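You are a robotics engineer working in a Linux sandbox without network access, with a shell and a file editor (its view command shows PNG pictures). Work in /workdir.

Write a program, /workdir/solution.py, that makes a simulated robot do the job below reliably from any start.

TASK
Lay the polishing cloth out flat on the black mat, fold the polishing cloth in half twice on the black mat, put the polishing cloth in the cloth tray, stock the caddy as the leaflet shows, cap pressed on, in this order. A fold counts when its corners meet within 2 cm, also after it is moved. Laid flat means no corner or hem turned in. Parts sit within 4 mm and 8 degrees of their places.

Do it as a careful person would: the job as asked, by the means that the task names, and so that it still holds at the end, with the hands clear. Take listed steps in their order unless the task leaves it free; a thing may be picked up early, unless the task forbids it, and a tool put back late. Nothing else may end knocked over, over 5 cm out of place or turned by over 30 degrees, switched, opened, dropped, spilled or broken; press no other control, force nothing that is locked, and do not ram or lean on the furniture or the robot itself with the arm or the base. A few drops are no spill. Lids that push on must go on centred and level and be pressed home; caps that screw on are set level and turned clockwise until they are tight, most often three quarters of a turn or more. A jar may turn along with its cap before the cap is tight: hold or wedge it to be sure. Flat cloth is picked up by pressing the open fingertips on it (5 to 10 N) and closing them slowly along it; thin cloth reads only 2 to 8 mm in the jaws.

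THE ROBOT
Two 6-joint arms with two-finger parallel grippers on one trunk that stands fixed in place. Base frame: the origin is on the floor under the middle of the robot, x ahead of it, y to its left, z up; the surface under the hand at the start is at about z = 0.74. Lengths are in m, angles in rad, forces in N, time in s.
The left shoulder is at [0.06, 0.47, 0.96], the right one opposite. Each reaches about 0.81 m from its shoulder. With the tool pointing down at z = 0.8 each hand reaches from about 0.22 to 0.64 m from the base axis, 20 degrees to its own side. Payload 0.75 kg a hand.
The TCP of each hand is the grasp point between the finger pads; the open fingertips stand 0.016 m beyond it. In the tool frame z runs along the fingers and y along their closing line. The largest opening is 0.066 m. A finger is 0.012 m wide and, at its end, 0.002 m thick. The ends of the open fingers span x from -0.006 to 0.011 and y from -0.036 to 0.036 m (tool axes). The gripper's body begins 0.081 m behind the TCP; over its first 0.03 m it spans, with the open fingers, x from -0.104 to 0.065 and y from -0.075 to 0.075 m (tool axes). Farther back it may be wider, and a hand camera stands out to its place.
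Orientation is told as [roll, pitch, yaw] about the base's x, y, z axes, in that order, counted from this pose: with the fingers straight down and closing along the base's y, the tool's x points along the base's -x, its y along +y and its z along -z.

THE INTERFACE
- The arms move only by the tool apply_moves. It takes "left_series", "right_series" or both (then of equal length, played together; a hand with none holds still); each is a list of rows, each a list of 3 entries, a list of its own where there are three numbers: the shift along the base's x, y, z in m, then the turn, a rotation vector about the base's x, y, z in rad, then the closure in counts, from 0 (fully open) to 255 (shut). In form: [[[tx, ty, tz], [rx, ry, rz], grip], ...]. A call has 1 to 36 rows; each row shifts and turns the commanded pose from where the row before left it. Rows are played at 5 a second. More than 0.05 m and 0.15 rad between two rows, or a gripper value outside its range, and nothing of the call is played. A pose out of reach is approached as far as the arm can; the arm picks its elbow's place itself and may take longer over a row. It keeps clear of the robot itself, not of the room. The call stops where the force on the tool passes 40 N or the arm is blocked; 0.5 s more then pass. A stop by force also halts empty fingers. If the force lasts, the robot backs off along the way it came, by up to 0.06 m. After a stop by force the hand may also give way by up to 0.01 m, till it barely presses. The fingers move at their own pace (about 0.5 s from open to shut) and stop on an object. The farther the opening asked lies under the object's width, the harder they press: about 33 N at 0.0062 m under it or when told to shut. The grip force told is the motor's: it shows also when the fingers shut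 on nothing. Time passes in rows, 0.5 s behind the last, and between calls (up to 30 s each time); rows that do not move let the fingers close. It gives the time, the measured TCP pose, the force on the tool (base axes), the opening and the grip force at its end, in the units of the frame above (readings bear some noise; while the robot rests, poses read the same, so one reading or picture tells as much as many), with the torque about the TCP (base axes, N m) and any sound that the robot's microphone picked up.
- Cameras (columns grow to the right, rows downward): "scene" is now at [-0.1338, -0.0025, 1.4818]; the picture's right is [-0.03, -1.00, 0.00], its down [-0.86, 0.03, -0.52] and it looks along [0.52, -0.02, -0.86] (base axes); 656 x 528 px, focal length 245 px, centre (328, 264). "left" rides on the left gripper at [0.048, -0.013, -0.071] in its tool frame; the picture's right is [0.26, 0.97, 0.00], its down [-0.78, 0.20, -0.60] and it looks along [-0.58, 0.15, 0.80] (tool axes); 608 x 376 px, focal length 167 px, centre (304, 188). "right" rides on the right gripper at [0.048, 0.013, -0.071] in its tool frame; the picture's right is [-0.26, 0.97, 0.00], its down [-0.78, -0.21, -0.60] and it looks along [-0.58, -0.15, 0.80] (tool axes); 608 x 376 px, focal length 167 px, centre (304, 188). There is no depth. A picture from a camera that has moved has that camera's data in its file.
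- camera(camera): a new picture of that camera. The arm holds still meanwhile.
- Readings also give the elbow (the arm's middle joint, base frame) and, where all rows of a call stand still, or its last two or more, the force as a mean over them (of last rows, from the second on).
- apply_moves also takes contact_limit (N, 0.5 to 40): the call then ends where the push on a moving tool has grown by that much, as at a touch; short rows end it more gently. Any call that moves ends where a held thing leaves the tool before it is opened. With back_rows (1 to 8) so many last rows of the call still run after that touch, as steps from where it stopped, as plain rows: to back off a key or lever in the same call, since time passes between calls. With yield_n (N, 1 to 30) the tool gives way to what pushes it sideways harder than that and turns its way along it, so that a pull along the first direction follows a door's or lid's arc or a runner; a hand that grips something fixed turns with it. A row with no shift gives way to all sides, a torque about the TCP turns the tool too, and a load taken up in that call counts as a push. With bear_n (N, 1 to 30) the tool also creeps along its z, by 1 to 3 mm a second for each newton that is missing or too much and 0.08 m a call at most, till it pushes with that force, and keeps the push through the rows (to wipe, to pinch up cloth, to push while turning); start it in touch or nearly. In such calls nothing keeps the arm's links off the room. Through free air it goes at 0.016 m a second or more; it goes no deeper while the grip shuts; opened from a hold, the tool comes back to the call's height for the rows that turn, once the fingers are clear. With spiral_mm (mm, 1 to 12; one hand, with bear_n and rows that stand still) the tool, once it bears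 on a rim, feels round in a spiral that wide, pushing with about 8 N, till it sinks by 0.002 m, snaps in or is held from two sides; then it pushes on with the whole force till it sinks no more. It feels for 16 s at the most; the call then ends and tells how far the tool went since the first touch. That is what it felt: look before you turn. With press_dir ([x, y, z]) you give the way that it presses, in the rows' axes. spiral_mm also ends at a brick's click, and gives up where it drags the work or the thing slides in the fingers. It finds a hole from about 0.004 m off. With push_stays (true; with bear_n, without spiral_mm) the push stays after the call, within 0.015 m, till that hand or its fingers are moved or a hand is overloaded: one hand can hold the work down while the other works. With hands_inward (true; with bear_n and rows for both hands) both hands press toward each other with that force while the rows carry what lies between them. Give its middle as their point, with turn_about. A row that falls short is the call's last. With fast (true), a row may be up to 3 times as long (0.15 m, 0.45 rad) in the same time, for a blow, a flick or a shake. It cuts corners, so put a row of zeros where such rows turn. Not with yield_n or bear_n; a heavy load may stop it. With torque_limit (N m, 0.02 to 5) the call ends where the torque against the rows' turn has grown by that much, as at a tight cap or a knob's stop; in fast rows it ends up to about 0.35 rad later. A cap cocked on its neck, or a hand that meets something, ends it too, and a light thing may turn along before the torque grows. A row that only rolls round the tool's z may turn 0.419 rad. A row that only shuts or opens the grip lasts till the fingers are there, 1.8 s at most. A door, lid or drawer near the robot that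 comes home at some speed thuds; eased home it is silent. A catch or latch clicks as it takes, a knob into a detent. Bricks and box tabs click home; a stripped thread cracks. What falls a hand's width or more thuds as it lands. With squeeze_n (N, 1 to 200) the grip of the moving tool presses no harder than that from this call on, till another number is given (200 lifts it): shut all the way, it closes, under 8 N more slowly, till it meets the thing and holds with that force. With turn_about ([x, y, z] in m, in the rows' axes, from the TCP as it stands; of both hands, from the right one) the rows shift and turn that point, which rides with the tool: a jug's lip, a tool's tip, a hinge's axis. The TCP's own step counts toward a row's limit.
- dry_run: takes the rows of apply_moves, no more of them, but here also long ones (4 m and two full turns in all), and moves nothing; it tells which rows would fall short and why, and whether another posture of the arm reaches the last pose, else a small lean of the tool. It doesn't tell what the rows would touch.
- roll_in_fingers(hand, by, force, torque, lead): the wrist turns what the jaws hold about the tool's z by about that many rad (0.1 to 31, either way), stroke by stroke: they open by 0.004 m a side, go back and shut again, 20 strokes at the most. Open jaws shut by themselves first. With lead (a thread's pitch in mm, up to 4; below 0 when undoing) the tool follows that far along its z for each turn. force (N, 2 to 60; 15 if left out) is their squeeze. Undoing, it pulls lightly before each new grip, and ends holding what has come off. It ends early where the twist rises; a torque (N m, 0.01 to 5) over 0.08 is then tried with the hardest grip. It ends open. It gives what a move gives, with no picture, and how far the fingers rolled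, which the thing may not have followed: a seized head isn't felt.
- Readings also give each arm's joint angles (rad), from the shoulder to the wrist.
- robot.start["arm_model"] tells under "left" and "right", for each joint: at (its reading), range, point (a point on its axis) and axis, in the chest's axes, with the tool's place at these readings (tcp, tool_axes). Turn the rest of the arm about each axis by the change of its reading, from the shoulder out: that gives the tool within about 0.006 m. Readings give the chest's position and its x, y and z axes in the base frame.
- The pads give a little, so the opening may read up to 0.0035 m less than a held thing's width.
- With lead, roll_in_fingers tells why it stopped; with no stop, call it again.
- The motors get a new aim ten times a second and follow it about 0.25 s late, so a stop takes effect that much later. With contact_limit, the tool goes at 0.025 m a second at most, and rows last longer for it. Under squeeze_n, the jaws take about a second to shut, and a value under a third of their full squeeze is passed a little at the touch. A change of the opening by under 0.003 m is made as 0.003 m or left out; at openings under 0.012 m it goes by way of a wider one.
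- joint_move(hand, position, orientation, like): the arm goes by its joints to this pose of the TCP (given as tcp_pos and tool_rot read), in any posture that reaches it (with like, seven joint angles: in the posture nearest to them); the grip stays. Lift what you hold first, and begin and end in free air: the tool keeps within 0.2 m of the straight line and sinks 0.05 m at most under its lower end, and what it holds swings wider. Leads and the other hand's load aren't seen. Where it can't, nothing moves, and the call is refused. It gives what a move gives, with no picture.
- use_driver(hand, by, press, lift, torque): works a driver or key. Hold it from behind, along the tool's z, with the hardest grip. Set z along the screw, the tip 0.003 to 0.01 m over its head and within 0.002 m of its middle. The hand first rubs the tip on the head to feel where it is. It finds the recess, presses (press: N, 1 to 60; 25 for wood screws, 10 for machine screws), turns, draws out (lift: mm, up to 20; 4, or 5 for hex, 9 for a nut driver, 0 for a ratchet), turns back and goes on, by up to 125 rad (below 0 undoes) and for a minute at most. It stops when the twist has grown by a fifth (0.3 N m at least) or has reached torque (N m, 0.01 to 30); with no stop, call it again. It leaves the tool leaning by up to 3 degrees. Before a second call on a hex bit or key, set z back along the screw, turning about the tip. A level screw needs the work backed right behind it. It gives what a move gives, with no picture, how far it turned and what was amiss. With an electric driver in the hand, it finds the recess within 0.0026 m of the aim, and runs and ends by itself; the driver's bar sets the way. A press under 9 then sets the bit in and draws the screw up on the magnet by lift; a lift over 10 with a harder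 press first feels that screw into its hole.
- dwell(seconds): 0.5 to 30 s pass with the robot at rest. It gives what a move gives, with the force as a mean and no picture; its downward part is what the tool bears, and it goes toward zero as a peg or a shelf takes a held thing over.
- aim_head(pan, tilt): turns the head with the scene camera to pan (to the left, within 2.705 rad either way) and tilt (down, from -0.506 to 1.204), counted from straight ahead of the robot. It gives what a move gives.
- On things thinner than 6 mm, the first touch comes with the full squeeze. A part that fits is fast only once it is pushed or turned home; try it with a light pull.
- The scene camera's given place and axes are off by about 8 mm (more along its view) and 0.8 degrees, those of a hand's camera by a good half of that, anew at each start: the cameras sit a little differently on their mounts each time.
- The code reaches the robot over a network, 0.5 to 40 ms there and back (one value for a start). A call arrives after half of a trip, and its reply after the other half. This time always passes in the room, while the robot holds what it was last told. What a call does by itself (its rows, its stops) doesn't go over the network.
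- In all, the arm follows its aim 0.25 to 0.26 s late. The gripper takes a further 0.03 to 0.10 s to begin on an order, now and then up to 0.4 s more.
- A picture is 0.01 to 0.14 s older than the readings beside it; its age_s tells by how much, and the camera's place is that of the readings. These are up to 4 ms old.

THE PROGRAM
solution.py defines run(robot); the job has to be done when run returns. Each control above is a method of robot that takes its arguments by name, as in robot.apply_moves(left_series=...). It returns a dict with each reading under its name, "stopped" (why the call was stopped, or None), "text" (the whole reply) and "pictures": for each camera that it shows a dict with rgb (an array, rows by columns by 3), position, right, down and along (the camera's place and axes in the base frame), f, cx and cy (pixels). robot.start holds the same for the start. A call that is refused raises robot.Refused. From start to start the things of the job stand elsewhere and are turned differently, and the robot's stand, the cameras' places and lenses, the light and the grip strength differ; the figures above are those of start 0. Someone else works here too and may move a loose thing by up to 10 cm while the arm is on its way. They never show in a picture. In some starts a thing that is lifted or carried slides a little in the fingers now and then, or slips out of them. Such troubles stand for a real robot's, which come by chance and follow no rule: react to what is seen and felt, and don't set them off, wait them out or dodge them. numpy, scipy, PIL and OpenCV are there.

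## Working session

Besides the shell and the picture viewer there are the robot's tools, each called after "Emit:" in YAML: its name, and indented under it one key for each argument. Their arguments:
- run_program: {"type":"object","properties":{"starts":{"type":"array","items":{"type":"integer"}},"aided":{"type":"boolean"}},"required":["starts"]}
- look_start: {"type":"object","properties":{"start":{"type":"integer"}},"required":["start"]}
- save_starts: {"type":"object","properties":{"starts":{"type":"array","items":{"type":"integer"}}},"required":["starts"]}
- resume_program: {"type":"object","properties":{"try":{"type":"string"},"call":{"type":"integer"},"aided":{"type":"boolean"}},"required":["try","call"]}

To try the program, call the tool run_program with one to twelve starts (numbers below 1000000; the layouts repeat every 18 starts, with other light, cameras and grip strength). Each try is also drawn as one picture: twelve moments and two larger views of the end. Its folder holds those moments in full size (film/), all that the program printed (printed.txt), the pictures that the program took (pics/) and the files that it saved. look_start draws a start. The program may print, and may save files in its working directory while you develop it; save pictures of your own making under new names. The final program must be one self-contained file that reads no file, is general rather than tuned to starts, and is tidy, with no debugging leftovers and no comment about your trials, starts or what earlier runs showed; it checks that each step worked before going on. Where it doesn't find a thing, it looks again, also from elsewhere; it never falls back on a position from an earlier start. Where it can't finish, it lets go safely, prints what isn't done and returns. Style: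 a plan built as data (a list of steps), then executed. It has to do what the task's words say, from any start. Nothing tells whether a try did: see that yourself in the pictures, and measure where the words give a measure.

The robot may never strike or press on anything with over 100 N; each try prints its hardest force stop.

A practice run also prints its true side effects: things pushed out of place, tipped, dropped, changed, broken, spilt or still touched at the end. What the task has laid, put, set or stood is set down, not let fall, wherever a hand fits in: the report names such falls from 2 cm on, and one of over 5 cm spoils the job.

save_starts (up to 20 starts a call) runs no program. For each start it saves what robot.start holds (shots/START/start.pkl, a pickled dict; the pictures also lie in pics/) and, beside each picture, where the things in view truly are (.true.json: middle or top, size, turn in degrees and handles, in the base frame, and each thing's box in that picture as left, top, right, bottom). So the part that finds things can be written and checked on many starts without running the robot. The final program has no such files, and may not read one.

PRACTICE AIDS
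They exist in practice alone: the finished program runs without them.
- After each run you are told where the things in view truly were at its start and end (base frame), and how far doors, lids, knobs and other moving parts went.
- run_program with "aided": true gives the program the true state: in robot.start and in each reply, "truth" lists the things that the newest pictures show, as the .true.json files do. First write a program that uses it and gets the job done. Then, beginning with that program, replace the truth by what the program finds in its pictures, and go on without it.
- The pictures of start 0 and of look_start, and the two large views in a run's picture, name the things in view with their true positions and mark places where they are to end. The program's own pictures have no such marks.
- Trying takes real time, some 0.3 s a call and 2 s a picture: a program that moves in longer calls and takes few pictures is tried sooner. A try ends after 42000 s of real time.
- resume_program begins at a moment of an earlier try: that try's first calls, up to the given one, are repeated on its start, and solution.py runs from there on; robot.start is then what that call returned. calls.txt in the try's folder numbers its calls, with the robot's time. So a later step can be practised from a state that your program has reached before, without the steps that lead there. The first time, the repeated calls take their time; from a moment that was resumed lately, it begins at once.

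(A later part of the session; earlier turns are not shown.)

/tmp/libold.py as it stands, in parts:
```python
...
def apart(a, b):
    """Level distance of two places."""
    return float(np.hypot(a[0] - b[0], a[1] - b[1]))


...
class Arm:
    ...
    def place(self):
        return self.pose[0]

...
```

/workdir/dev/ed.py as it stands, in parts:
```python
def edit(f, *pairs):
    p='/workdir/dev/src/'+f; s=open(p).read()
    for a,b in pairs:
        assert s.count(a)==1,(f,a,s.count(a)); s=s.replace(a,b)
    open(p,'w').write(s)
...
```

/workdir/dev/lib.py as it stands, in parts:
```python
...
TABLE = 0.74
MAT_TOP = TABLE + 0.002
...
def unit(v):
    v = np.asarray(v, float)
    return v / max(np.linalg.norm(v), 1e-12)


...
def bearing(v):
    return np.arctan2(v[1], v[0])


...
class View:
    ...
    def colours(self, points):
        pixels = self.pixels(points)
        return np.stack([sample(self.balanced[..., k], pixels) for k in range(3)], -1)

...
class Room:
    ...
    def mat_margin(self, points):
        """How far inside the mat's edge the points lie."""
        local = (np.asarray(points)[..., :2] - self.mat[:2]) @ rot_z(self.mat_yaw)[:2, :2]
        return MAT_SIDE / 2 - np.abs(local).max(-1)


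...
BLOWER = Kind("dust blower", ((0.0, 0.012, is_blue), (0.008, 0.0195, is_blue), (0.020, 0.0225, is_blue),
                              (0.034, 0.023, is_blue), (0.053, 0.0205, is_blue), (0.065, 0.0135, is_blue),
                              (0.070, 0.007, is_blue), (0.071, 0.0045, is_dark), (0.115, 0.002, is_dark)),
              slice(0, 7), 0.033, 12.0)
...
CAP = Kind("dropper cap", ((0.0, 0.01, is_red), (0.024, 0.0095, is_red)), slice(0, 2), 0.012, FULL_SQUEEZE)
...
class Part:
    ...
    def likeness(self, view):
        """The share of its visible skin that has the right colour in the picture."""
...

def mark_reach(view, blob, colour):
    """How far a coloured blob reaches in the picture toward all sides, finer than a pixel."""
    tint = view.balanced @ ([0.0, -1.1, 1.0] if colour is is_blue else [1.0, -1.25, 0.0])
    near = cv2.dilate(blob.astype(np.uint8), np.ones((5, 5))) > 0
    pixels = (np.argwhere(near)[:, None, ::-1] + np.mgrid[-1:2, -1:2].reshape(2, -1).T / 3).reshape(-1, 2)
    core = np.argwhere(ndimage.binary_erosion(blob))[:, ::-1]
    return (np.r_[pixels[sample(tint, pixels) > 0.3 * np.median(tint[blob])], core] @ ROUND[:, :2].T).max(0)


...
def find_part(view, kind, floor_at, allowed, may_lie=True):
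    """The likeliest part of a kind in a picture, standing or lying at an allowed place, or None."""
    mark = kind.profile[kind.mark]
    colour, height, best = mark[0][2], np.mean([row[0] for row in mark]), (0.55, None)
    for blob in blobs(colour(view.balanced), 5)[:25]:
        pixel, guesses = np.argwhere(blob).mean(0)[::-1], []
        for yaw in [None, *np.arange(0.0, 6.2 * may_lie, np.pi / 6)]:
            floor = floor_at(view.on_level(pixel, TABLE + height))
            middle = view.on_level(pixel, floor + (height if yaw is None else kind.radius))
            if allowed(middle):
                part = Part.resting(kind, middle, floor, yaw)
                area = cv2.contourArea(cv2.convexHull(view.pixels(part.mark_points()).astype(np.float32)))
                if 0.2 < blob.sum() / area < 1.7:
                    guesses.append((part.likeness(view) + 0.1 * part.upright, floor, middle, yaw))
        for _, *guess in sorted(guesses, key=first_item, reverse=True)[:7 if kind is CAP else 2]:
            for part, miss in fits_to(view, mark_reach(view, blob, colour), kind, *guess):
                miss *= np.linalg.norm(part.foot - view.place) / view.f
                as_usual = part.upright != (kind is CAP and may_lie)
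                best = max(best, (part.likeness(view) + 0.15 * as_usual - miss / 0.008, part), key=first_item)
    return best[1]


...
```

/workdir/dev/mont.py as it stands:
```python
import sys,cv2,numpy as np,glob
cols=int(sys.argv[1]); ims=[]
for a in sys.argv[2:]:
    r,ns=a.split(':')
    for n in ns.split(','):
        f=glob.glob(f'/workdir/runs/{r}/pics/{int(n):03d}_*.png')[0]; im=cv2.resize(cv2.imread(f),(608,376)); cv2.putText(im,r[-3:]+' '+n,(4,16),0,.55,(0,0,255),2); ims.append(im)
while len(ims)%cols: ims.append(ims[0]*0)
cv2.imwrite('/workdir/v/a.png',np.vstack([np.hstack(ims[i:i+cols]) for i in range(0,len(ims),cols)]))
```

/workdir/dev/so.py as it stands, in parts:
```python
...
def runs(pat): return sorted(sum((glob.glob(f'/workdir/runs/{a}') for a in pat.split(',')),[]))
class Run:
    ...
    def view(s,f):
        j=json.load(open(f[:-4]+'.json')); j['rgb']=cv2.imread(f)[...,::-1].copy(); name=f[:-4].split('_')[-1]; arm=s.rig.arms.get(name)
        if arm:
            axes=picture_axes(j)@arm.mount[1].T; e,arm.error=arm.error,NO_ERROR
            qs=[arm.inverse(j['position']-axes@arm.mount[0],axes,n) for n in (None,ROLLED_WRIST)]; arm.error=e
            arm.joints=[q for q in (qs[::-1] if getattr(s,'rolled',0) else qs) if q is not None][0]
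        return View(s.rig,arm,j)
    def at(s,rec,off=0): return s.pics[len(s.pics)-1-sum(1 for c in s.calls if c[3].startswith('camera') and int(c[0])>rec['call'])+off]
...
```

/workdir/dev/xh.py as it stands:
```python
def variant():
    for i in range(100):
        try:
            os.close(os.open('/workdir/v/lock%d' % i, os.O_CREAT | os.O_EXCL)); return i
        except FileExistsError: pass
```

```bash
cd /workdir && cat dev/so.py dev/r41.py; cat dev/src/70_run.py dev/src/65_caddy.py
```

```text
# offline scene views of runs
import sys,glob,os,json,pickle; sys.path.insert(0,'/workdir/dev')
import lib
from lib import *
np.set_printoptions(precision=3,suppress=True,linewidth=190)
lib.probe=lib.report=lambda *a:0; lib.note=lambda *a:0
def runs(pat): return sorted(sum((glob.glob(f'/workdir/runs/{a}') for a in pat.split(',')),[]))
class Run:
    def __init__(s,r):
        s.r=r; s.name=r.split('/')[-1].replace('start',''); st=sorted(glob.glob(r+'/state*.pkl'),key=lambda f:int(f.split('state')[-1][:-4]))
        s.ok=bool(st)
        if not st: return
        room,se,arms,s.truth,_=pickle.load(open(st[-1],'rb'))
        class Rb: start=pickle.load(open('/workdir/shots/0/start.pkl','rb'))
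        s.rig=Rig(Rb); s.rig.scene_error=se; s.room=Room(room)
        for h,a in s.rig.arms.items(): a.error,a.mount=arms[h][:2]
        s.pics=sorted(glob.glob(r+'/pics/*.png'),key=lambda f:int(os.path.basename(f).split('_')[0]))
        s.scenes=[f for f in s.pics if 'scene' in f and int(os.path.basename(f).split('_')[0])>5]
        s.calls=[l.split() for l in open(r+'/calls.txt') if l.split() and l.split()[0].isdigit()]
        s.res=pickle.load(open(r+'/res.pkl','rb')) if os.path.exists(r+'/res.pkl') else []
    def view(s,f):
        j=json.load(open(f[:-4]+'.json')); j['rgb']=cv2.imread(f)[...,::-1].copy(); name=f[:-4].split('_')[-1]; arm=s.rig.arms.get(name)
        if arm:
            axes=picture_axes(j)@arm.mount[1].T; e,arm.error=arm.error,NO_ERROR
            qs=[arm.inverse(j['position']-axes@arm.mount[0],axes,n) for n in (None,ROLLED_WRIST)]; arm.error=e
            arm.joints=[q for q in (qs[::-1] if getattr(s,'rolled',0) else qs) if q is not None][0]
        return View(s.rig,arm,j)
    def at(s,rec,off=0): return s.pics[len(s.pics)-1-sum(1 for c in s.calls if c[3].startswith('camera') and int(c[0])>rec['call'])+off]
    def mine(s,p): return s.room.mat+(np.asarray(p)-s.truth['black mat*']['top'])@rot_z(s.room.mat_yaw).T
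from so import *
import importlib.util,time
sp=importlib.util.spec_from_file_location('libold','/tmp/libold.py'); old=importlib.util.module_from_spec(sp); sys.modules['libold']=old; sp.loader.exec_module(old)
n=0
for d in runs(sys.argv[1]):
    r=Run(d); c0=[x for x in r.res if x['tag']=='end' and x['stage']=='tray'][-1]['call']
    for f in r.pics:
        if int(os.path.basename(f).split('_')[0])<c0+25: continue
        v=r.view(f)
        for k,ko in zip(KINDS,old.KINDS):
            if k is CAP: continue
            ok=lambda q:(.23<q[0]<.8 and -.66<q[1]<-.25) or (.23<q[0]<.66 and -.25<q[1]<.09)
            fl=lambda q:MAT_TOP if r.room.mat_margin(q)>0 else TABLE
            a,b=find_part(v,k,fl,ok),old.find_part(v,ko,fl,ok); n+=a is not None
            if (a is None)!=(b is None) or a and np.abs(a.foot-b.foot).max()>1e-4: print(r.name,f[-13:-4],k.name[-5:],[(p.at(k.grip_height),p.axis.round(2),round(p.likeness(v),2)) if p else None for p in (a,b)])
print(n)


# ---------------------------------------------------------------- the plan

# A picture unlike all that is expected may also leave the arithmetic without an answer.
TROUBLES = Failed, ValueError, IndexError


@dataclass(frozen=True)
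class Step:
    """What is done and by which function; how often it may fail; the step that the work is then
    taken up at, if not this one; and the step without which it cannot be done."""
    name: str
    action: Callable
    tries: int = 2
    back_to: str = None
    needs: str = "measure the table"


PLAN = [
    Step("measure the table", survey, needs=None),
    Step("take the caddy off the cloth", free_cloth, 3),
    Step("lay the cloth out flat", lay_flat),
    Step("make room for folding", make_room, 3, needs="lay the cloth out flat"),
    Step("fold the cloth in half", fold_once, 4, "lay the cloth out flat", "lay the cloth out flat"),
    Step("turn the halved cloth", turn_strip, 3, "lay the cloth out flat", "fold the cloth in half"),
    Step("fold the cloth in half again", fold_again, 3, "lay the cloth out flat", "turn the halved cloth"),
    Step("put the cloth in the tray", put_in_tray, 3, needs="fold the cloth in half again"),
    Step("put the caddy back", put_caddy_back, 3),
    Step("put the dropper bottle in the caddy", partial(stock, kind=BOTTLE), 1),
    Step("press the cap on", partial(stock, kind=CAP), 1, needs="put the dropper bottle in the caddy"),
    Step("put the dust blower in the caddy", partial(stock, kind=BLOWER), 1),
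    Step("put the swab tube in the caddy", partial(stock, kind=TUBE), 1),
    Step("stand the dust blower upright", right_blower, 1, needs="put the dust blower in the caddy"),
]


def clear_hands(job):
    """Lets go of the cloth, and takes both hands away from the table."""
    for action in (let_cloth_go, Job.park):
        try:
            action(job)
        except TROUBLES as trouble:
            print(f"While clearing the hands, {trouble}.")


def execute(job, plan):
    """Works through the plan; gives the names of the steps that are not done."""
    names = [step.name for step in plan]
    failures, done, index = dict.fromkeys(names, 0), {None}, 0
    while index < len(plan):
        step, index = plan[index], index + 1
        if step.needs not in done:
            continue
        try:
            step.action(job)
            done.add(step.name)
            stage_end(job, step)  # DBG
        except TROUBLES as trouble:
            print(f"Could not {step.name}: {trouble}.")
            stage_end(job, step, trouble)  # DBG
            clear_hands(job)
            failures[step.name] += 1
            if failures[step.name] < step.tries:
                index = names.index(step.back_to or step.name)
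                done -= set(names[index:])
    return [name for name in names if name not in done]


def run(robot):
    job = Job(robot)
    undone = execute(job, PLAN)
    clear_hands(job)
    print("Not done: " + "; ".join(undone) + "." if undone else "All done.")


# ---------------------------------------------------------------- the caddy in the way

# Where the left hand comes down at the end of the second fold: the far left corner of that room.
FOLDING_ROOM = np.array([0.585, 0.185])
# High enough for a drooping end to clear the mat's edge.
CADDY_LIFT = 0.032


def move_caddy(job, shift):
    """Lifts the measured caddy by its middle well and sets it down aside."""
    rig, arm = job.rig, job.rig.left
    well = job.caddy.seat(BLOWER).at(0.004)
    outward = arm.outward(well)
    axes = tool_axes(outward + wrap(2 * (job.caddy.yaw - outward)) / 2)
    lifted = [well + CADDY_LIFT * UP, well + shift + CADDY_LIFT * UP]
    for point in lifted:
        _, axes = arm.within_reach(point, axes)
    arm.grip = 0
    seen, score = fit_caddy(job.look_from(arm, tip_pose(lifted[0], axes)), job.caddy, job.stocked, BLOWER)
    note('hover %.2f' % score, mm(seen.middle - job.caddy.middle))  # DBG
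    if score < 0.3 or apart(seen.middle, job.caddy.middle) > 0.008:
        raise Failed("the caddy is not where it was")
    if job.caddy_home is None:
        job.caddy_home = job.caddy.middle
    hover(rig, arm, tip_pose(well, axes), 0.022)
    haul(rig, arm, [tip_pose(well, axes)], 0.008)
    rig.stand({arm: [255] * 8}, squeeze_n=FULL_SQUEEZE)
    try:
        if arm.width < 1.7 * WELLS[BLOWER][1]:
            raise Failed("the caddy is not in the fingers")
        for point in lifted:
            haul(rig, arm, [tip_pose(point, axes)], 0.012)
        haul(rig, arm, [tip_pose(well + shift - 0.001 * UP, axes)], 0.005)
    finally:
        job.caddy = Caddy(job.caddy.middle + at_height(arm.tip - well, 0.0), job.caddy.yaw)
        let_go(rig, arm)


def stands_on_cloth(view, caddy):
    """The cloth runs up to a stretch of the plate's edge, and does not lie over it."""
    points, ways, owners = caddy_edges()
    edge, inward = (column[owners == "plate"] @ rot_z(caddy.yaw).T for column in (points, ways))
    inside, outside = (is_yellow(colours_at(view.rgb, view.pixels(caddy.middle + edge + step)))
                       for step in (0.005 * inward, -0.006 * inward - 0.008 * UP))
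    return outside.sum() >= 4 and inside.sum() < outside.sum() / 4


def free_cloth(job):
    """Takes the caddy off the cloth, where it stands on it."""
    for _ in range(3):
        view = job.overview()
        rough = rough_caddy(view, job.room)
        if rough is None or not stands_on_cloth(view, rough):
            return
        away = rough.middle - Cloth(view, job.room).middle
        if not stands_on_cloth(measure_caddy(job, rough, BLOWER), job.caddy):
            return
        across = heading(job.caddy.yaw + np.pi / 2)
        move_caddy(job, 0.042 * np.sign(across @ away) * across)
    raise Failed("the caddy stands on the cloth")


def in_folding_room(caddy):
    """How far the caddy's wells reach into the room that the left hand needs."""
    rims = np.concatenate([well.foot + well.kind.radius * ROUND for well in caddy.wells()])
    return (FOLDING_ROOM[1] - rims[rims[:, 0] < FOLDING_ROOM[0], 1]).max(initial=0.0)


def make_room(job):
    for _ in range(3):
        rough = rough_caddy(job.overview(), job.room)
        if rough and not in_folding_room(rough):
            return
        measure_caddy(job, rough, BLOWER)
        if not (depth := in_folding_room(job.caddy)):
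            return
        move_caddy(job, np.array([0.0, depth + 0.012, 0.0]))
    raise Failed("the caddy is in the way")


def put_caddy_back(job):
    if job.caddy_home is None:
        return
    for _ in range(3):
        measure_caddy(job, rough_caddy(job.overview(), job.room), BLOWER)
        if apart(job.caddy.middle, job.caddy_home) < 0.02:
            return
        move_caddy(job, job.caddy_home - job.caddy.middle)
    raise Failed("the caddy is not back in its place")
```

```bash
cd /workdir && python3 dev/mont.py 2 178_start690:246,255,261 178_start703:298,306,329 
```

```text
(no output)
```

View /workdir/v/a.png

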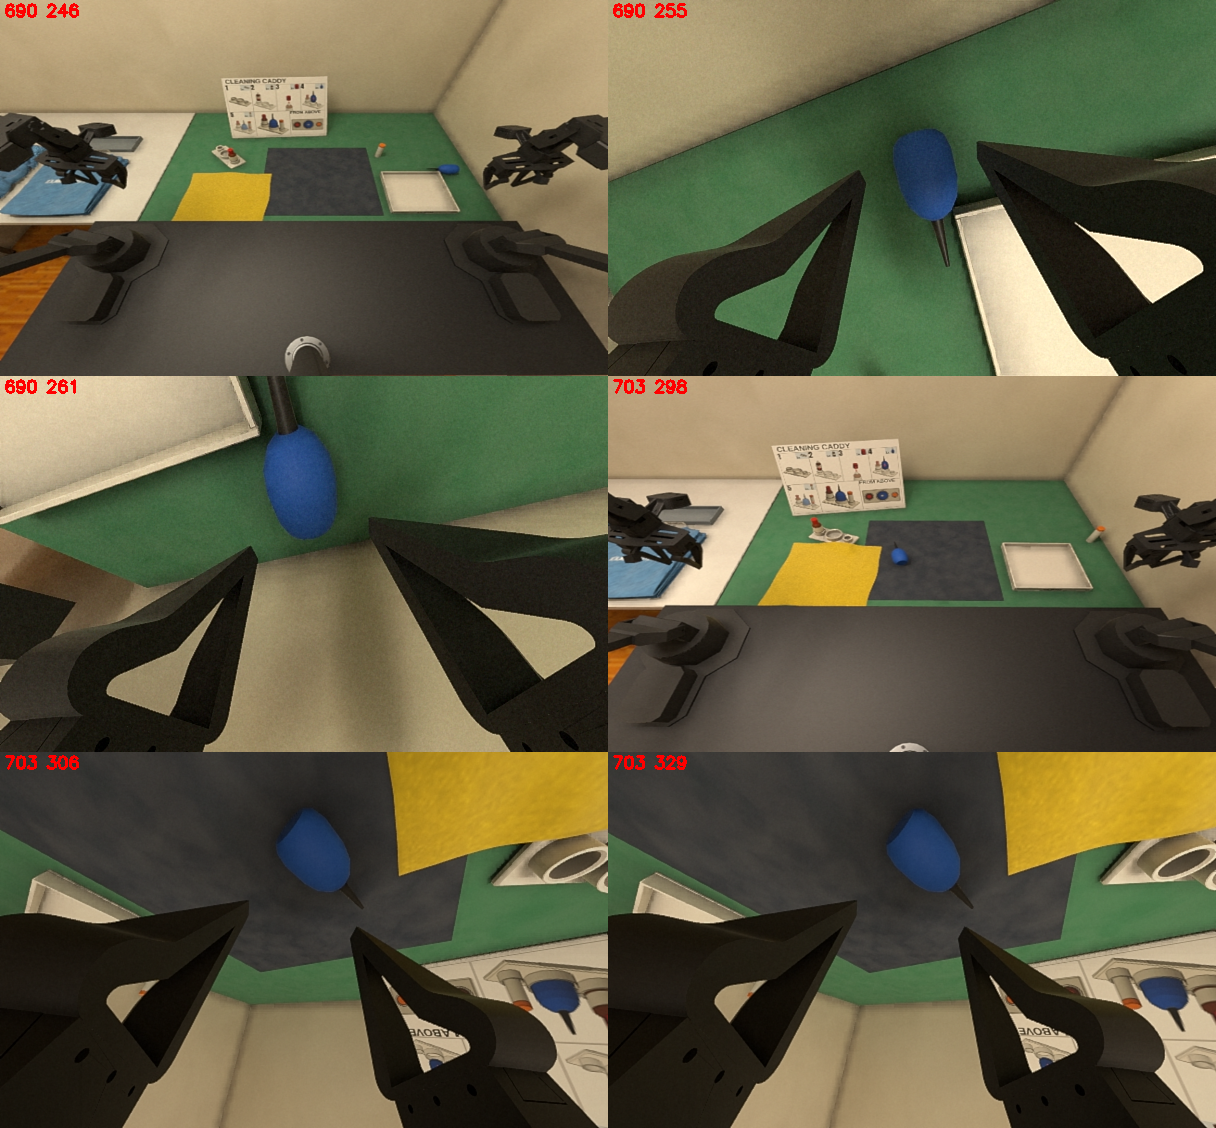

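```bash
cd /workdir && ls runs/178_start690/*.pkl runs/178_start703/*.pkl; cat > dev/r42.py <<'E'
from so import *
for name,ns in (('178_start690',(246,255,261,267,272,278)),('178_start703',(298,306,311,317,323,329,332,355,359,366,371))):
    r=Run(runs(name)[0])
    fl=lambda q:MAT_TOP if r.room.mat_margin(q)>0 else TABLE
    for n in ns:
        f=glob.glob(f'{r.r}/pics/{n:03d}_*.png')[0]; v=r.view(f)
        log=[]
        def ft(*a,_f=lib.__dict__.setdefault('_ft',lib.fits_to)):
            for p,m in _f(*a):
                log.append('%s L%.2f m%.2f'%('up' if p.upright else '%d'%np.degrees(bearing(p.axis)),p.likeness(v),m*np.linalg.norm(p.foot-v.place)/v.f/.008)); yield p,m
        lib.fits_to=ft
        p=lib.find_part(v,BLOWER,fl,lambda q:.3<q[0]<.6 and -.65<q[1]<.15)
        print(name[-3:],f[-13:-4],p and (p.at(.033),p.axis.round(2)),log)
E
cd dev && python3 r42.py
```

```text
runs/178_start690/res.pkl
runs/178_start690/state37.pkl
runs/178_start703/res.pkl
runs/178_start703/state37.pkl
690 246_scene (array([ 0.494, -0.551,  0.763]), array([0.06, 1.  , 0.  ])) ['86 L0.97 m0.08', '92 L0.98 m0.12', '-92 L0.90 m0.11', '-90 L0.90 m0.11']
690 255_right (array([ 0.492, -0.544,  0.763]), array([ 0., -1.,  0.])) ['up L0.97 m0.38', '-89 L1.00 m0.14', '-87 L1.00 m0.15']
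690 261_right (array([ 0.492, -0.548,  0.763]), array([0.02, 1.  , 0.  ])) ['88 L0.99 m0.06', '88 L0.99 m0.05', 'up L0.82 m0.28']
690 267_right (array([ 0.494, -0.544,  0.763]), array([ 0.07, -1.  ,  0.  ])) ['up L0.96 m1.15', '-87 L1.00 m0.13', '-85 L0.99 m0.11']
690 272_right (array([ 0.492, -0.548,  0.763]), array([0.03, 1.  , 0.  ])) ['88 L1.00 m0.05', '88 L0.99 m0.05', 'up L0.84 m0.33']
690 278_right (array([ 0.49 , -0.556,  0.773]), array([0., 0., 1.])) ['up L0.93 m0.19', '-95 L0.97 m0.13', '-85 L1.00 m0.13']
703 298_scene (array([0.428, 0.04 , 0.775]), array([0., 0., 1.])) ['up L0.97 m0.14', '13 L1.00 m0.04', '25 L0.98 m0.20']
703 /306_left (array([0.439, 0.038, 0.765]), array([-0.91, -0.42,  0.  ])) ['up L0.91 m0.55', '-154 L0.96 m0.04', '-175 L0.97 m0.10']
703 /311_left (array([0.437, 0.043, 0.765]), array([-1.  , -0.07,  0.  ])) ['up L0.96 m0.62', '-175 L1.00 m0.10', '-171 L0.99 m0.14']
703 /317_left (array([0.435, 0.04 , 0.765]), array([0.97, 0.25, 0.  ])) ['up L0.97 m0.26', '14 L1.00 m0.04', '22 L0.98 m0.09']
703 /323_left (array([0.427, 0.039, 0.775]), array([0., 0., 1.])) ['up L0.92 m0.10', '13 L1.00 m0.04', '7 L1.00 m0.09']
703 /329_left (array([0.437, 0.043, 0.765]), array([-1.  , -0.07,  0.  ])) ['up L0.90 m0.39', '-165 L0.98 m0.19', '-175 L0.97 m0.09']
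703 332_scene (array([0.428, 0.04 , 0.775]), array([0., 0., 1.])) ['up L0.97 m0.13', '13 L1.00 m0.05', '25 L0.98 m0.18']
703 /355_left (array([0.436, 0.042, 0.765]), array([-1.  , -0.07,  0.  ])) ['up L0.94 m0.22', '-174 L1.00 m0.13', '-175 L1.00 m0.11']
703 /359_left (array([0.435, 0.04 , 0.765]), array([0.97, 0.24, 0.  ])) ['up L0.96 m0.40', '13 L1.00 m0.03', '22 L0.98 m0.10']
703 /366_left (array([0.427, 0.038, 0.775]), array([0., 0., 1.])) ['up L0.94 m0.10', '13 L1.00 m0.03', '7 L1.00 m0.10']
703 /371_left (array([0.425, 0.039, 0.775]), array([0., 0., 1.])) ['up L0.94 m0.18', '-171 L1.00 m0.16', '-172 L0.99 m0.08']
```

```bash
cd /workdir/dev && python3 build.py >/dev/null 2>&1; sed -n 1,40p build.py; cp lib.py /tmp/libold.py; PYTHONPATH=. python3 - <<'E'
from ed import *
edit('50_things.py',
('''def mark_reach(view, blob, colour):''','''def nozzle_share(view, blower):
    """The share of the blower's nozzle that shows as a dark line; the bulb alone looks much alike from all sides."""
    spine = blower.at(np.linspace(0.075, 0.1, 6))
    across = unit(np.cross(blower.axis, view.place - spine[0]))
    light = view.colours(spine[:, None] + np.outer([-0.009, 0.009, -0.003, 0.0, 0.003], across)).max(-1)
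    return float(np.mean(light[:, 2:].min(1) < 0.75 * light[:, :2].min(1)))


def mark_reach(view, blob, colour):'''),
('''[:7 if kind is CAP else 2]:''','''[:7 if kind in (CAP, BLOWER) else 2]:'''),
('''                best = max(best, (part.likeness(view) + 0.15 * as_usual - miss / 0.008, part), key=first_item)
''','''                nozzle = 0.35 * (nozzle_share(view, part) - 0.3) if kind is BLOWER else 0.0
                best = max(best, (part.likeness(view) + 0.15 * as_usual + nozzle - miss / 0.008, part), key=first_item)
'''))
E
cd .. && python3 dev/build.py dbg.py xh.py xc.py x69.py; cd dev; sed -i "s/'%s L%.2f m%.2f'%(/'%s n%.1f L%.2f m%.2f'%(/; s/p.likeness(v),m\*/nozzle_share(v,p),p.likeness(v),m*/; s/,log)$/,sorted(set(log),key=lambda s:s.split()[1],reverse=True)[:3],[l for l in log if l[:2]=='up'])/" r42.py; time python3 r42.py
```

```text
import sys,glob,re
parts=[open(f).read().strip('\n') for f in sorted(glob.glob('/workdir/dev/src/*.py'))]
src='\n\n\n'.join(parts)+'\n'
open('/workdir/dev/lib.py','w').write(src)
if sys.argv[1:]==['final']:
    open('/workdir/solution.py','w').write(''.join(l for l in src.splitlines(True) if not l.rstrip().endswith('# DBG')))
elif len(sys.argv)>1:
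    open('/workdir/solution.py','w').write(src+''.join('\n\n'+open('/workdir/dev/'+a).read() for a in sys.argv[1:]))
690 246_scene (array([ 0.494, -0.551,  0.763]), array([0.06, 1.  , 0.  ])) ['86 n1.0 L0.97 m0.08', '92 n1.0 L0.98 m0.12', '102 n0.0 L0.92 m0.28'] ['up n0.0 L0.76 m0.85']
690 255_right (array([ 0.492, -0.546,  0.763]), array([0.02, 1.  , 0.  ])) ['101 n1.0 L0.95 m0.20', '89 n1.0 L0.98 m0.05', '-89 n0.0 L1.00 m0.14'] ['up n0.0 L0.97 m0.38']
690 261_right (array([ 0.496, -0.548,  0.763]), array([-0.2 ,  0.98,  0.  ])) ['101 n0.8 L0.90 m0.22', '104 n0.7 L0.89 m0.38', '80 n0.3 L0.98 m0.20'] ['up n0.0 L0.82 m0.28']
690 267_right (array([ 0.492, -0.546,  0.763]), array([0.05, 1.  , 0.  ])) ['87 n1.0 L0.99 m0.04', '88 n1.0 L0.99 m0.05', '88 n1.0 L0.99 m0.04'] ['up n0.0 L0.96 m1.15']
690 272_right (array([ 0.492, -0.548,  0.763]), array([0.03, 1.  , 0.  ])) ['101 n0.8 L0.91 m0.32', '97 n0.5 L0.94 m0.24', '78 n0.3 L0.97 m0.19'] ['up n0.0 L0.84 m0.33']
690 278_right (array([ 0.492, -0.546,  0.763]), array([0.03, 1.  , 0.  ])) ['85 n1.0 L0.98 m0.05', '88 n1.0 L0.99 m0.04', '101 n0.8 L0.95 m0.21'] ['up n0.0 L0.93 m0.19']
703 298_scene (array([0.436, 0.041, 0.765]), array([0.97, 0.24, 0.  ])) ['13 n0.7 L1.00 m0.04', 'up n0.0 L0.97 m0.14', '164 n0.0 L0.92 m0.50'] ['up n0.0 L0.97 m0.14']
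703 /306_left (array([0.434, 0.04 , 0.765]), array([0.98, 0.22, 0.  ])) ['21 n0.3 L0.99 m0.10', '12 n0.2 L1.00 m0.04', 'up n0.0 L0.91 m0.55'] ['up n0.0 L0.91 m0.55']
703 /311_left (array([0.434, 0.041, 0.765]), array([0.97, 0.24, 0.  ])) ['up n0.0 L0.96 m0.62', '5 n0.0 L1.00 m0.13', '-14 n0.0 L0.91 m0.37'] ['up n0.0 L0.96 m0.62']
703 /317_left (array([0.435, 0.04 , 0.765]), array([0.97, 0.23, 0.  ])) ['13 n0.7 L1.00 m0.04', '14 n0.7 L1.00 m0.04', '165 n0.0 L0.91 m0.52'] ['up n0.0 L0.97 m0.26']
703 /323_left (array([0.434, 0.042, 0.765]), array([0.99, 0.12, 0.  ])) ['7 n0.3 L1.00 m0.09', '13 n0.2 L1.00 m0.04', '-158 n0.0 L1.00 m0.09'] ['up n0.0 L0.92 m0.10']
703 /329_left (array([0.434, 0.04 , 0.765]), array([0.97, 0.23, 0.  ])) ['13 n0.3 L1.00 m0.04', '162 n0.0 L0.90 m0.46', '0 n0.0 L0.98 m0.23'] ['up n0.0 L0.90 m0.39']
703 332_scene (array([0.436, 0.041, 0.765]), array([0.97, 0.23, 0.  ])) ['13 n0.7 L1.00 m0.05', '-17 n0.0 L0.90 m0.38', '-174 n0.0 L1.00 m0.09'] ['up n0.0 L0.97 m0.13']
703 /355_left (array([0.434, 0.04 , 0.765]), array([0.98, 0.22, 0.  ])) ['2 n0.2 L1.00 m0.21', '-132 n0.0 L0.91 m0.58', '-168 n0.0 L0.99 m0.21'] ['up n0.0 L0.94 m0.22']
703 /359_left (array([0.435, 0.04 , 0.765]), array([0.97, 0.24, 0.  ])) ['13 n0.2 L1.00 m0.03', '-160 n0.0 L1.00 m0.12', '-174 n0.0 L0.98 m0.08'] ['up n0.0 L0.96 m0.40']
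703 /366_left (array([0.434, 0.04 , 0.765]), array([0.97, 0.24, 0.  ])) ['7 n0.3 L1.00 m0.10', '13 n0.2 L1.00 m0.03', '164 n0.0 L0.83 m0.42'] ['up n0.0 L0.94 m0.10']
703 /371_left (array([0.425, 0.039, 0.775]), array([0., 0., 1.])) ['up n0.5 L0.94 m0.18', '14 n0.3 L1.00 m0.06', '-172 n0.0 L0.99 m0.08'] ['up n0.5 L0.94 m0.18']
real	0m10.135s
user	0m17.972s
sys	0m0.079s
```

```bash
cd /workdir/dev && sed -i 's/\[-0.009, 0.009, -0.003, 0.0, 0.003\]/[-0.012, 0.012, -0.003, 0.0, 0.003]/; s/light\[:, 2:\].min(1) < 0.75/light[:, 2:].min(1) < 0.84/' src/50_things.py && cd .. && python3 dev/build.py dbg.py xh.py xc.py x69.py; cd dev; python3 r42.py | cut -c1-210
cat > r43.py <<'E'
from so import *
import importlib.util,time
from multiprocessing import Pool
sp=importlib.util.spec_from_file_location('libold','/tmp/libold.py'); old=importlib.util.module_from_spec(sp); sys.modules['libold']=old; sp.loader.exec_module(old)
def one(d):
    out=[];n=0
    r=Run(d); e=[x for x in r.res if x['tag']=='end' and x['stage']=='tray']
    if not e: return out,n
    c0=e[-1]['call']
    for f in r.pics:
        if int(os.path.basename(f).split('_')[0])<c0+25: continue
        v=r.view(f); k,ko=BLOWER,old.BLOWER
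        ok=lambda q:((.23<q[0]<.8 and -.66<q[1]<-.25) or (.23<q[0]<.66 and -.25<q[1]<.09)) and apart(q,v.place)<1.8*(v.place[2]-TABLE)
        fl=lambda q:MAT_TOP if r.room.mat_margin(q)>0 else TABLE
        a,b=find_part(v,k,fl,ok),old.find_part(v,ko,fl,ok); n+=a is not None
        if (a is None)!=(b is None) or a and np.abs(a.foot-b.foot).max()>1e-4: out.append((r.name,f[-13:-4],[(p.at(k.grip_height),p.axis.round(2),round(p.likeness(v),2),round(nozzle_share(v,p),1)) if p else None for p in (a,b)]))
    return out,n
if __name__=='__main__':
    N=0
    for out,n in Pool(4).imap(one,runs(sys.argv[1])):
        N+=n
        for o in out: print(*o)
    print(N)
E
nproc; time OMP_NUM_THREADS=1 OPENBLAS_NUM_THREADS=1 python3 r43.py '177*,176*,175*' | cut -c1-220
```

```text
690 246_scene (array([ 0.494, -0.551,  0.763]), array([0.06, 1.  , 0.  ])) ['92 n1.0 L0.98 m0.12', '86 n1.0 L0.97 m0.08', '141 n0.5 L0.87 m0.67'] ['up n0.0 L0.76 m0.85']
690 255_right (array([ 0.493, -0.545,  0.763]), array([-0.05,  1.  ,  0.  ])) ['101 n1.0 L0.95 m0.20', '92 n0.8 L0.95 m0.05', '89 n0.2 L0.98 m0.05'] ['up n0.0 L0.97 m0.38']
690 261_right (array([ 0.492, -0.548,  0.763]), array([0.02, 1.  , 0.  ])) ['80 n1.0 L0.98 m0.20', '104 n0.8 L0.89 m0.38', '88 n0.7 L0.99 m0.05'] ['up n0.0 L0.82 m0.28']
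690 267_right (array([ 0.492, -0.546,  0.763]), array([0.05, 1.  , 0.  ])) ['87 n1.0 L0.99 m0.04', '88 n0.7 L0.99 m0.05', '101 n0.7 L0.96 m0.21'] ['up n0.0 L0.96 m1.15']
690 272_right (array([ 0.492, -0.548,  0.763]), array([0.02, 1.  , 0.  ])) ['76 n1.0 L0.94 m0.34', '78 n1.0 L0.97 m0.19', '88 n0.8 L0.99 m0.05'] ['up n0.0 L0.84 m0.33']
690 278_right (array([ 0.492, -0.546,  0.763]), array([0.07, 1.  , 0.  ])) ['85 n1.0 L0.98 m0.05', '101 n0.8 L0.95 m0.21', '88 n0.5 L0.99 m0.04'] ['up n0.0 L0.93 m0.19']
703 298_scene (array([0.436, 0.041, 0.765]), array([0.97, 0.24, 0.  ])) ['13 n0.7 L1.00 m0.04', '164 n0.0 L0.92 m0.50', '-174 n0.0 L1.00 m0.10'] ['up n0.0 L0.97 m0.14']
703 /306_left (array([0.434, 0.04 , 0.765]), array([0.98, 0.22, 0.  ])) ['12 n0.8 L1.00 m0.04', '21 n0.8 L0.99 m0.10', '11 n0.7 L1.00 m0.03'] ['up n0.0 L0.91 m0.55']
703 /311_left (array([0.434, 0.041, 0.765]), array([0.97, 0.24, 0.  ])) ['13 n1.0 L1.00 m0.04', '5 n1.0 L1.00 m0.13', 'up n0.0 L0.96 m0.62'] ['up n0.0 L0.96 m0.62']
703 /317_left (array([0.435, 0.04 , 0.765]), array([0.97, 0.23, 0.  ])) ['13 n1.0 L1.00 m0.04', '14 n1.0 L1.00 m0.04', '5 n0.5 L1.00 m0.14'] ['up n0.0 L0.97 m0.26']
703 /323_left (array([0.434, 0.04 , 0.765]), array([0.97, 0.24, 0.  ])) ['13 n0.7 L1.00 m0.04', '7 n0.3 L1.00 m0.09', '-14 n0.2 L0.90 m0.52'] ['up n0.0 L0.92 m0.10']
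703 /329_left (array([0.434, 0.04 , 0.765]), array([0.97, 0.23, 0.  ])) ['13 n0.8 L1.00 m0.04', '22 n0.5 L0.98 m0.12', '-24 n0.0 L0.90 m0.67'] ['up n0.0 L0.90 m0.39']
703 332_scene (array([0.436, 0.041, 0.765]), array([0.97, 0.23, 0.  ])) ['13 n0.7 L1.00 m0.05', 'up n0.0 L0.97 m0.13', '25 n0.0 L0.98 m0.18'] ['up n0.0 L0.97 m0.13']
703 /355_left (array([0.434, 0.04 , 0.765]), array([0.98, 0.22, 0.  ])) ['25 n0.3 L0.98 m0.19', '12 n0.2 L1.00 m0.05', '-132 n0.0 L0.91 m0.58'] ['up n0.0 L0.94 m0.22']
703 /359_left (array([0.435, 0.04 , 0.765]), array([0.97, 0.24, 0.  ])) ['13 n1.0 L1.00 m0.03', '5 n0.8 L0.98 m0.12', '164 n0.0 L0.90 m0.48'] ['up n0.0 L0.96 m0.40']
703 /366_left (array([0.434, 0.04 , 0.765]), array([0.97, 0.24, 0.  ])) ['13 n0.7 L1.00 m0.03', '7 n0.3 L1.00 m0.10', '-15 n0.3 L0.89 m0.54'] ['up n0.0 L0.94 m0.10']
703 /371_left (array([0.435, 0.041, 0.765]), array([0.97, 0.25, 0.  ])) ['14 n0.7 L1.00 m0.06', 'up n0.5 L0.94 m0.18', '-131 n0.2 L0.84 m0.64'] ['up n0.5 L0.94 m0.18']
2
176_752 389_right [(array([ 0.598, -0.461,  0.763]), array([-0.79, -0.62,  0.  ]), 0.97, 0.3), (array([ 0.587, -0.469,  0.773]), array([0., 0., 1.]), 0.86, 0.2)]
176_752 443_right [(array([ 0.585, -0.468,  0.773]), array([0., 0., 1.]), 0.75, 0.0), (array([ 0.593, -0.461,  0.763]), array([0.76, 0.65, 0.  ]), 0.81, 0.0)]
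443
real	2m22.728s
user	4m36.575s
sys	0m0.841s
```

```bash
cd /workdir && python3 dev/mont.py 2 176_start752:389,443; rm -f v/lock*; python3 dev/build.py dbg.py xh.py xc.py x69.py
```

```text
(no output)
```

View /workdir/v/a.png

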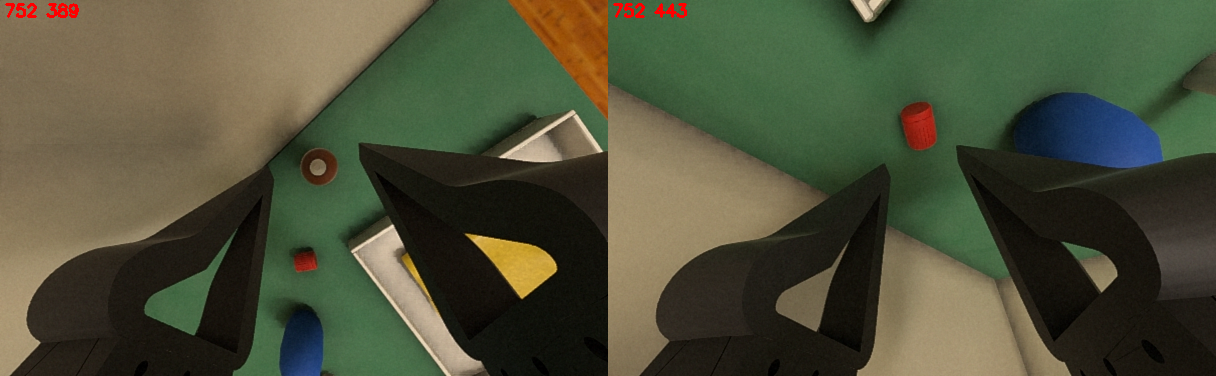

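Emit:
run_program:
  starts: [690,703,695,696,699,700]
  aided: true

```text
start 690: the program ran to its end; ended at 541 s after 362 calls; force stops 0; side effects: none; picture: runs/179_start690/film.png
truly, at the start (base frame, m): polishing cloth middle [0.333, 0.284, 0.739], its own corners [[0.195, 0.444, 0.712], [0.194, 0.141, 0.707], [0.476, 0.131, 0.744], [0.481, 0.433, 0.741]], 100% lying open; black mat top [0.455, -0.05, 0.742], turned -90.0 degrees; cloth tray top [0.365, -0.395, 0.744], turned -90.0 degrees; cleaning caddy middle [0.591, 0.314, 0.756], turned 40.0 degrees; dropper bottle middle [0.611, -0.399, 0.78], turned -141.0 degrees; dust blower middle [0.501, -0.579, 0.797], turned -57.0 degrees; swab tube middle [0.602, -0.299, 0.78], turned -66.0 degrees; dropper cap middle [0.647, -0.464, 0.75], turned -48.0 degrees; cloth tray middle [0.365, -0.395, 0.752], turned -90.0 degrees
truly, at the end (base frame, m): polishing cloth middle [0.333, 0.284, 0.739], its own corners [[0.195, 0.444, 0.712], [0.194, 0.141, 0.707], [0.476, 0.131, 0.744], [0.481, 0.433, 0.741]], 100% lying open; black mat top [0.455, -0.05, 0.742], turned -90.0 degrees; cloth tray top [0.365, -0.395, 0.744], turned -90.0 degrees; cleaning caddy middle [0.59, 0.314, 0.756], turned 40.0 degrees; dropper bottle middle [0.551, 0.28, 0.792], turned 45.0 degrees; dust blower middle [0.594, 0.317, 0.809], turned 135.0 degrees; swab tube middle [0.635, 0.352, 0.792], turned -150.0 degrees; dropper cap middle [0.551, 0.28, 0.826], turned -30.0 degrees; cloth tray middle [0.365, -0.395, 0.752], turned -90.0 degrees
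Looking again for the dropper bottle: x.
Looking again for the dust blower: x.
Looking again for the swab tube: x.
V1 | DROP ttle [614, -421] 90 @61 | DROP ower [366, 58] 90 @221 | DROP tube [358, 14] 90 @310 | nozzle 0 | END ttle[1, 0, 0]  cap[1, 0, 0] ower[1, 0, 0] tube[0, 0, 0] | []

start 703: the program ran to its end; ended at 675 s after 431 calls; force stops 0; side effects: none; picture: runs/179_start703/film.png
truly, at the start (base frame, m): polishing cloth middle [0.363, 0.262, 0.742], its own corners [[0.219, 0.43, 0.741], [0.197, 0.129, 0.738], [0.5, 0.102, 0.744], [0.522, 0.401, 0.741]], 100% lying open; black mat top [0.455, -0.05, 0.742], turned -90.0 degrees; cloth tray top [0.397, -0.404, 0.744], turned -90.0 degrees; cleaning caddy middle [0.551, 0.267, 0.756], turned -114.0 degrees; dropper bottle middle [0.555, -0.472, 0.78], turned 18.0 degrees; dust blower middle [0.697, -0.512, 0.797], turned 58.0 degrees; swab tube middle [0.541, -0.601, 0.78], turned 134.0 degrees; dropper cap middle [0.569, -0.357, 0.75], turned -67.0 degrees; cloth tray middle [0.397, -0.404, 0.752], turned -90.0 degrees
truly, at the end (base frame, m): polishing cloth middle [0.363, 0.262, 0.742], its own corners [[0.219, 0.43, 0.741], [0.197, 0.129, 0.738], [0.5, 0.102, 0.744], [0.522, 0.401, 0.741]], 100% lying open; black mat top [0.455, -0.05, 0.742], turned -90.0 degrees; cloth tray top [0.397, -0.404, 0.744], turned -90.0 degrees; cleaning caddy middle [0.551, 0.267, 0.756], turned -114.0 degrees; dropper bottle middle [0.573, 0.316, 0.792], turned 47.0 degrees; dust blower middle [0.55, 0.264, 0.809], turned 90.0 degrees; swab tube middle [0.527, 0.214, 0.792], turned -175.0 degrees; dropper cap middle [0.573, 0.316, 0.826], turned 0.0 degrees; cloth tray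 middle [0.397, -0.404, 0.752], turned -90.0 degrees
Looking again for the dropper bottle: x.
Looking again for the dust blower: x.
Looking again for the swab tube: x.
Looking again for the swab tube: the swab tube is not where it was.
   [call 414 stopped: stopped in row 10 (left hand): it sank and bears again, or is held from two sides; the commanded pose is now the measured one]
V5 | DROP ttle [342, -14] 90 @78 | DROP ower [748, -551] 90 @218 | DROP tube [535, -599] 90 @311 | nozzle 1 | END ttle[1, 1, 0]  cap[1, 1, 0] ower[1, 1, 0] tube[0, 1, 0] | []

start 695: the program ran to its end; ended at 654 s after 411 calls; force stops 0; side effects: none; picture: runs/179_start695/film.png
truly, at the start (base frame, m): polishing cloth middle [0.35, 0.292, 0.74], its own corners [[0.216, 0.469, 0.741], [0.188, 0.169, 0.713], [0.475, 0.123, 0.742], [0.516, 0.422, 0.741]], 100% lying open; black mat top [0.455, -0.1, 0.742], turned -90.0 degrees; cloth tray top [0.373, -0.461, 0.744], turned -88.0 degrees; cleaning caddy middle [0.615, 0.242, 0.756], turned -178.0 degrees; dropper bottle middle [0.527, -0.577, 0.78], turned 100.0 degrees; dust blower middle [0.695, -0.478, 0.797], turned -38.0 degrees; swab tube middle [0.597, -0.456, 0.78], turned -54.0 degrees; dropper cap middle [0.632, -0.402, 0.75], turned -170.0 degrees; cloth tray middle [0.373, -0.461, 0.752], turned -88.0 degrees
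truly, at the end (base frame, m): polishing cloth middle [0.35, 0.292, 0.74], its own corners [[0.216, 0.469, 0.741], [0.188, 0.169, 0.713], [0.475, 0.123, 0.742], [0.516, 0.422, 0.741]], 100% lying open; black mat top [0.455, -0.1, 0.742], turned -90.0 degrees; cloth tray top [0.373, -0.461, 0.744], turned -88.0 degrees; cleaning caddy middle [0.615, 0.242, 0.756], turned -178.0 degrees; dropper bottle middle [0.668, 0.245, 0.792], turned -56.0 degrees; dust blower middle [0.611, 0.243, 0.809], turned 45.0 degrees; swab tube middle [0.557, 0.241, 0.792], turned -53.0 degrees; dropper cap middle [0.668, 0.245, 0.826], turned 120.0 degrees; cloth tray middle [0.373, -0.461, 0.752], turned -88.0 degrees
Looking again for the dropper bottle: x.
Looking again for the dropper bottle: the dropper bottle is not where it was.
   [call 138 stopped: stopped in row 10 (left hand): it sank and bears again, or is held from two sides; the commanded pose is now the measured one]
Looking again for the dust blower: x.
Looking again for the swab tube: x.
V2 | DROP ttle [388, 3] 90 @73 | DROP ower [458, 19] 90 @252 | DROP tube [375, -3] 90 @357 | nozzle 1 | END ttle[0, 1, 0]  cap[0, 1, 0] ower[0, 1, 0] tube[1, 1, 0] | []

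start 696: the program ran to its end; ended at 533 s after 354 calls; force stops 0; side effects: none; picture: runs/179_start696/film.png
truly, at the start (base frame, m): polishing cloth middle [0.349, 0.283, 0.74], its own corners [[0.189, 0.424, 0.716], [0.208, 0.123, 0.741], [0.51, 0.147, 0.742], [0.481, 0.448, 0.741]], 100% lying open; black mat top [0.455, -0.1, 0.742], turned -90.0 degrees; cloth tray top [0.368, -0.452, 0.744], turned -88.0 degrees; cleaning caddy middle [0.593, 0.322, 0.756], turned -171.0 degrees; dropper bottle middle [0.646, -0.459, 0.78], turned 123.0 degrees; dust blower middle [0.528, -0.578, 0.797], turned 176.0 degrees; swab tube middle [0.45, -0.627, 0.78], turned -31.0 degrees; dropper cap middle [0.686, -0.524, 0.75], turned -96.0 degrees; cloth tray middle [0.368, -0.452, 0.752], turned -88.0 degrees
truly, at the end (base frame, m): polishing cloth middle [0.349, 0.283, 0.74], its own corners [[0.189, 0.424, 0.716], [0.208, 0.123, 0.741], [0.51, 0.147, 0.742], [0.481, 0.448, 0.741]], 100% lying open; black mat top [0.455, -0.1, 0.742], turned -90.0 degrees; cloth tray top [0.368, -0.452, 0.744], turned -88.0 degrees; cleaning caddy middle [0.593, 0.322, 0.756], turned -171.0 degrees; dropper bottle middle [0.646, 0.331, 0.792], turned -162.0 degrees; dust blower middle [0.589, 0.322, 0.809], turned -135.0 degrees; swab tube middle [0.535, 0.314, 0.792], turned 4.0 degrees; dropper cap middle [0.646, 0.331, 0.826], turned 15.0 degrees; cloth tray middle [0.368, -0.452, 0.752], turned -88.0 degrees
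Looking again for the dropper bottle: x.
Looking again for the dust blower: x.
Looking again for the swab tube: x.
V0 | DROP ttle [346, -3] 90 @75 | DROP ower [377, -9] 0 @225 | DROP tube [364, -7] 90 @299 | nozzle 1 | END ttle[1, 1, 0]  cap[1, 1, 0] ower[0, 1, 0] tube[0, 1, 0] | []

start 699: the program ran to its end; ended at 568 s after 366 calls; force stops 0; side effects: none; picture: runs/179_start699/film.png
truly, at the start (base frame, m): polishing cloth middle [0.346, 0.282, 0.74], its own corners [[0.213, 0.46, 0.741], [0.192, 0.161, 0.704], [0.47, 0.111, 0.744], [0.513, 0.411, 0.741]], 100% lying open; black mat top [0.455, -0.05, 0.742], turned -90.0 degrees; cloth tray top [0.393, -0.436, 0.744], turned -88.0 degrees; cleaning caddy middle [0.597, 0.25, 0.756], turned 102.0 degrees; dropper bottle middle [0.652, -0.333, 0.78], turned -154.0 degrees; dust blower middle [0.711, -0.5, 0.797], turned -66.0 degrees; swab tube middle [0.629, -0.405, 0.78], turned 26.0 degrees; dropper cap middle [0.553, -0.335, 0.75], turned 77.0 degrees; cloth tray middle [0.393, -0.436, 0.752], turned -88.0 degrees
truly, at the end (base frame, m): polishing cloth middle [0.346, 0.282, 0.74], its own corners [[0.213, 0.46, 0.741], [0.192, 0.161, 0.704], [0.47, 0.111, 0.744], [0.513, 0.411, 0.741]], 100% lying open; black mat top [0.455, -0.05, 0.742], turned -90.0 degrees; cloth tray top [0.393, -0.436, 0.744], turned -88.0 degrees; cleaning caddy middle [0.593, 0.25, 0.756], turned 100.0 degrees; dropper bottle middle [0.602, 0.197, 0.792], turned 179.0 degrees; dust blower middle [0.593, 0.254, 0.809], turned 148.0 degrees; swab tube middle [0.582, 0.307, 0.792], turned -86.0 degrees; dropper cap middle [0.602, 0.197, 0.826], turned 120.0 degrees; cloth tray middle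 [0.393, -0.436, 0.752], turned -88.0 degrees
Looking again for the dropper bottle: x.
Looking again for the dust blower: x.
Looking again for the swab tube: x.
V4 | DROP ttle [396, 52] 90 @78 | DROP ower [335, 68] 90 @238 | DROP tube [615, -421] 90 @311 | nozzle 2 | END ttle[0, -1, 0]  cap[0, -1, 0] ower[1, 0, 0] tube[-1, -1, 0] | []

start 700: the program ran to its end; ended at 581 s after 371 calls; force stops 0; side effects: none; picture: runs/179_start700/film.png
truly, at the start (base frame, m): polishing cloth middle [0.349, 0.298, 0.741], its own corners [[0.213, 0.473, 0.741], [0.188, 0.173, 0.714], [0.477, 0.131, 0.744], [0.514, 0.428, 0.741]], 100% lying open; black mat top [0.455, -0.05, 0.742], turned -90.0 degrees; cloth tray top [0.378, -0.414, 0.744], turned -90.0 degrees; cleaning caddy middle [0.566, 0.367, 0.756], turned -122.0 degrees; dropper bottle middle [0.564, -0.343, 0.78], turned -120.0 degrees; dust blower middle [0.555, -0.435, 0.797], turned -102.0 degrees; swab tube middle [0.662, -0.397, 0.78], turned -64.0 degrees; cloth tray middle [0.378, -0.414, 0.752], turned -90.0 degrees
truly, at the end (base frame, m): polishing cloth middle [0.349, 0.298, 0.741], its own corners [[0.213, 0.473, 0.741], [0.188, 0.173, 0.714], [0.477, 0.131, 0.744], [0.514, 0.428, 0.741]], 100% lying open; black mat top [0.455, -0.05, 0.742], turned -90.0 degrees; cloth tray top [0.378, -0.414, 0.744], turned -90.0 degrees; cleaning caddy middle [0.566, 0.37, 0.756], turned -121.0 degrees; dropper bottle middle [0.593, 0.415, 0.792], turned -94.0 degrees; dust blower middle [0.562, 0.367, 0.811], turned 45.0 degrees; swab tube middle [0.535, 0.32, 0.792], turned -65.0 degrees; dropper cap middle [0.593, 0.415, 0.826], turned 165.0 degrees; cloth tray middle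 [0.378, -0.414, 0.752], turned -90.0 degrees
Looking again for the dropper bottle: x.
Looking again for the dust blower: x.
Looking again for the swab tube: x.
V3 | DROP ttle [337, -5] 90 @78 | DROP ower [630, -407] 90 @216 | DROP tube [375, 8] 90 @319 | nozzle 3 | END ttle[0, 0, 0]  cap[0, 0, 0] ower[-2, 1, 2] t5 tube[-1, 0, 0] | []
```

```bash
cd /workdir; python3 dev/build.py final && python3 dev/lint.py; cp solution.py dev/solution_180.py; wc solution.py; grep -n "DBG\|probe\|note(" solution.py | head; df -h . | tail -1
```

```text
lines 2525 long: []
blank runs [] trailing []
unused locals set_down {'held'}
unused locals put_cap_on {'held'}
  2525  14685 116601 solution.py
/dev/vda        252G  6.7G   75G   9% /
```

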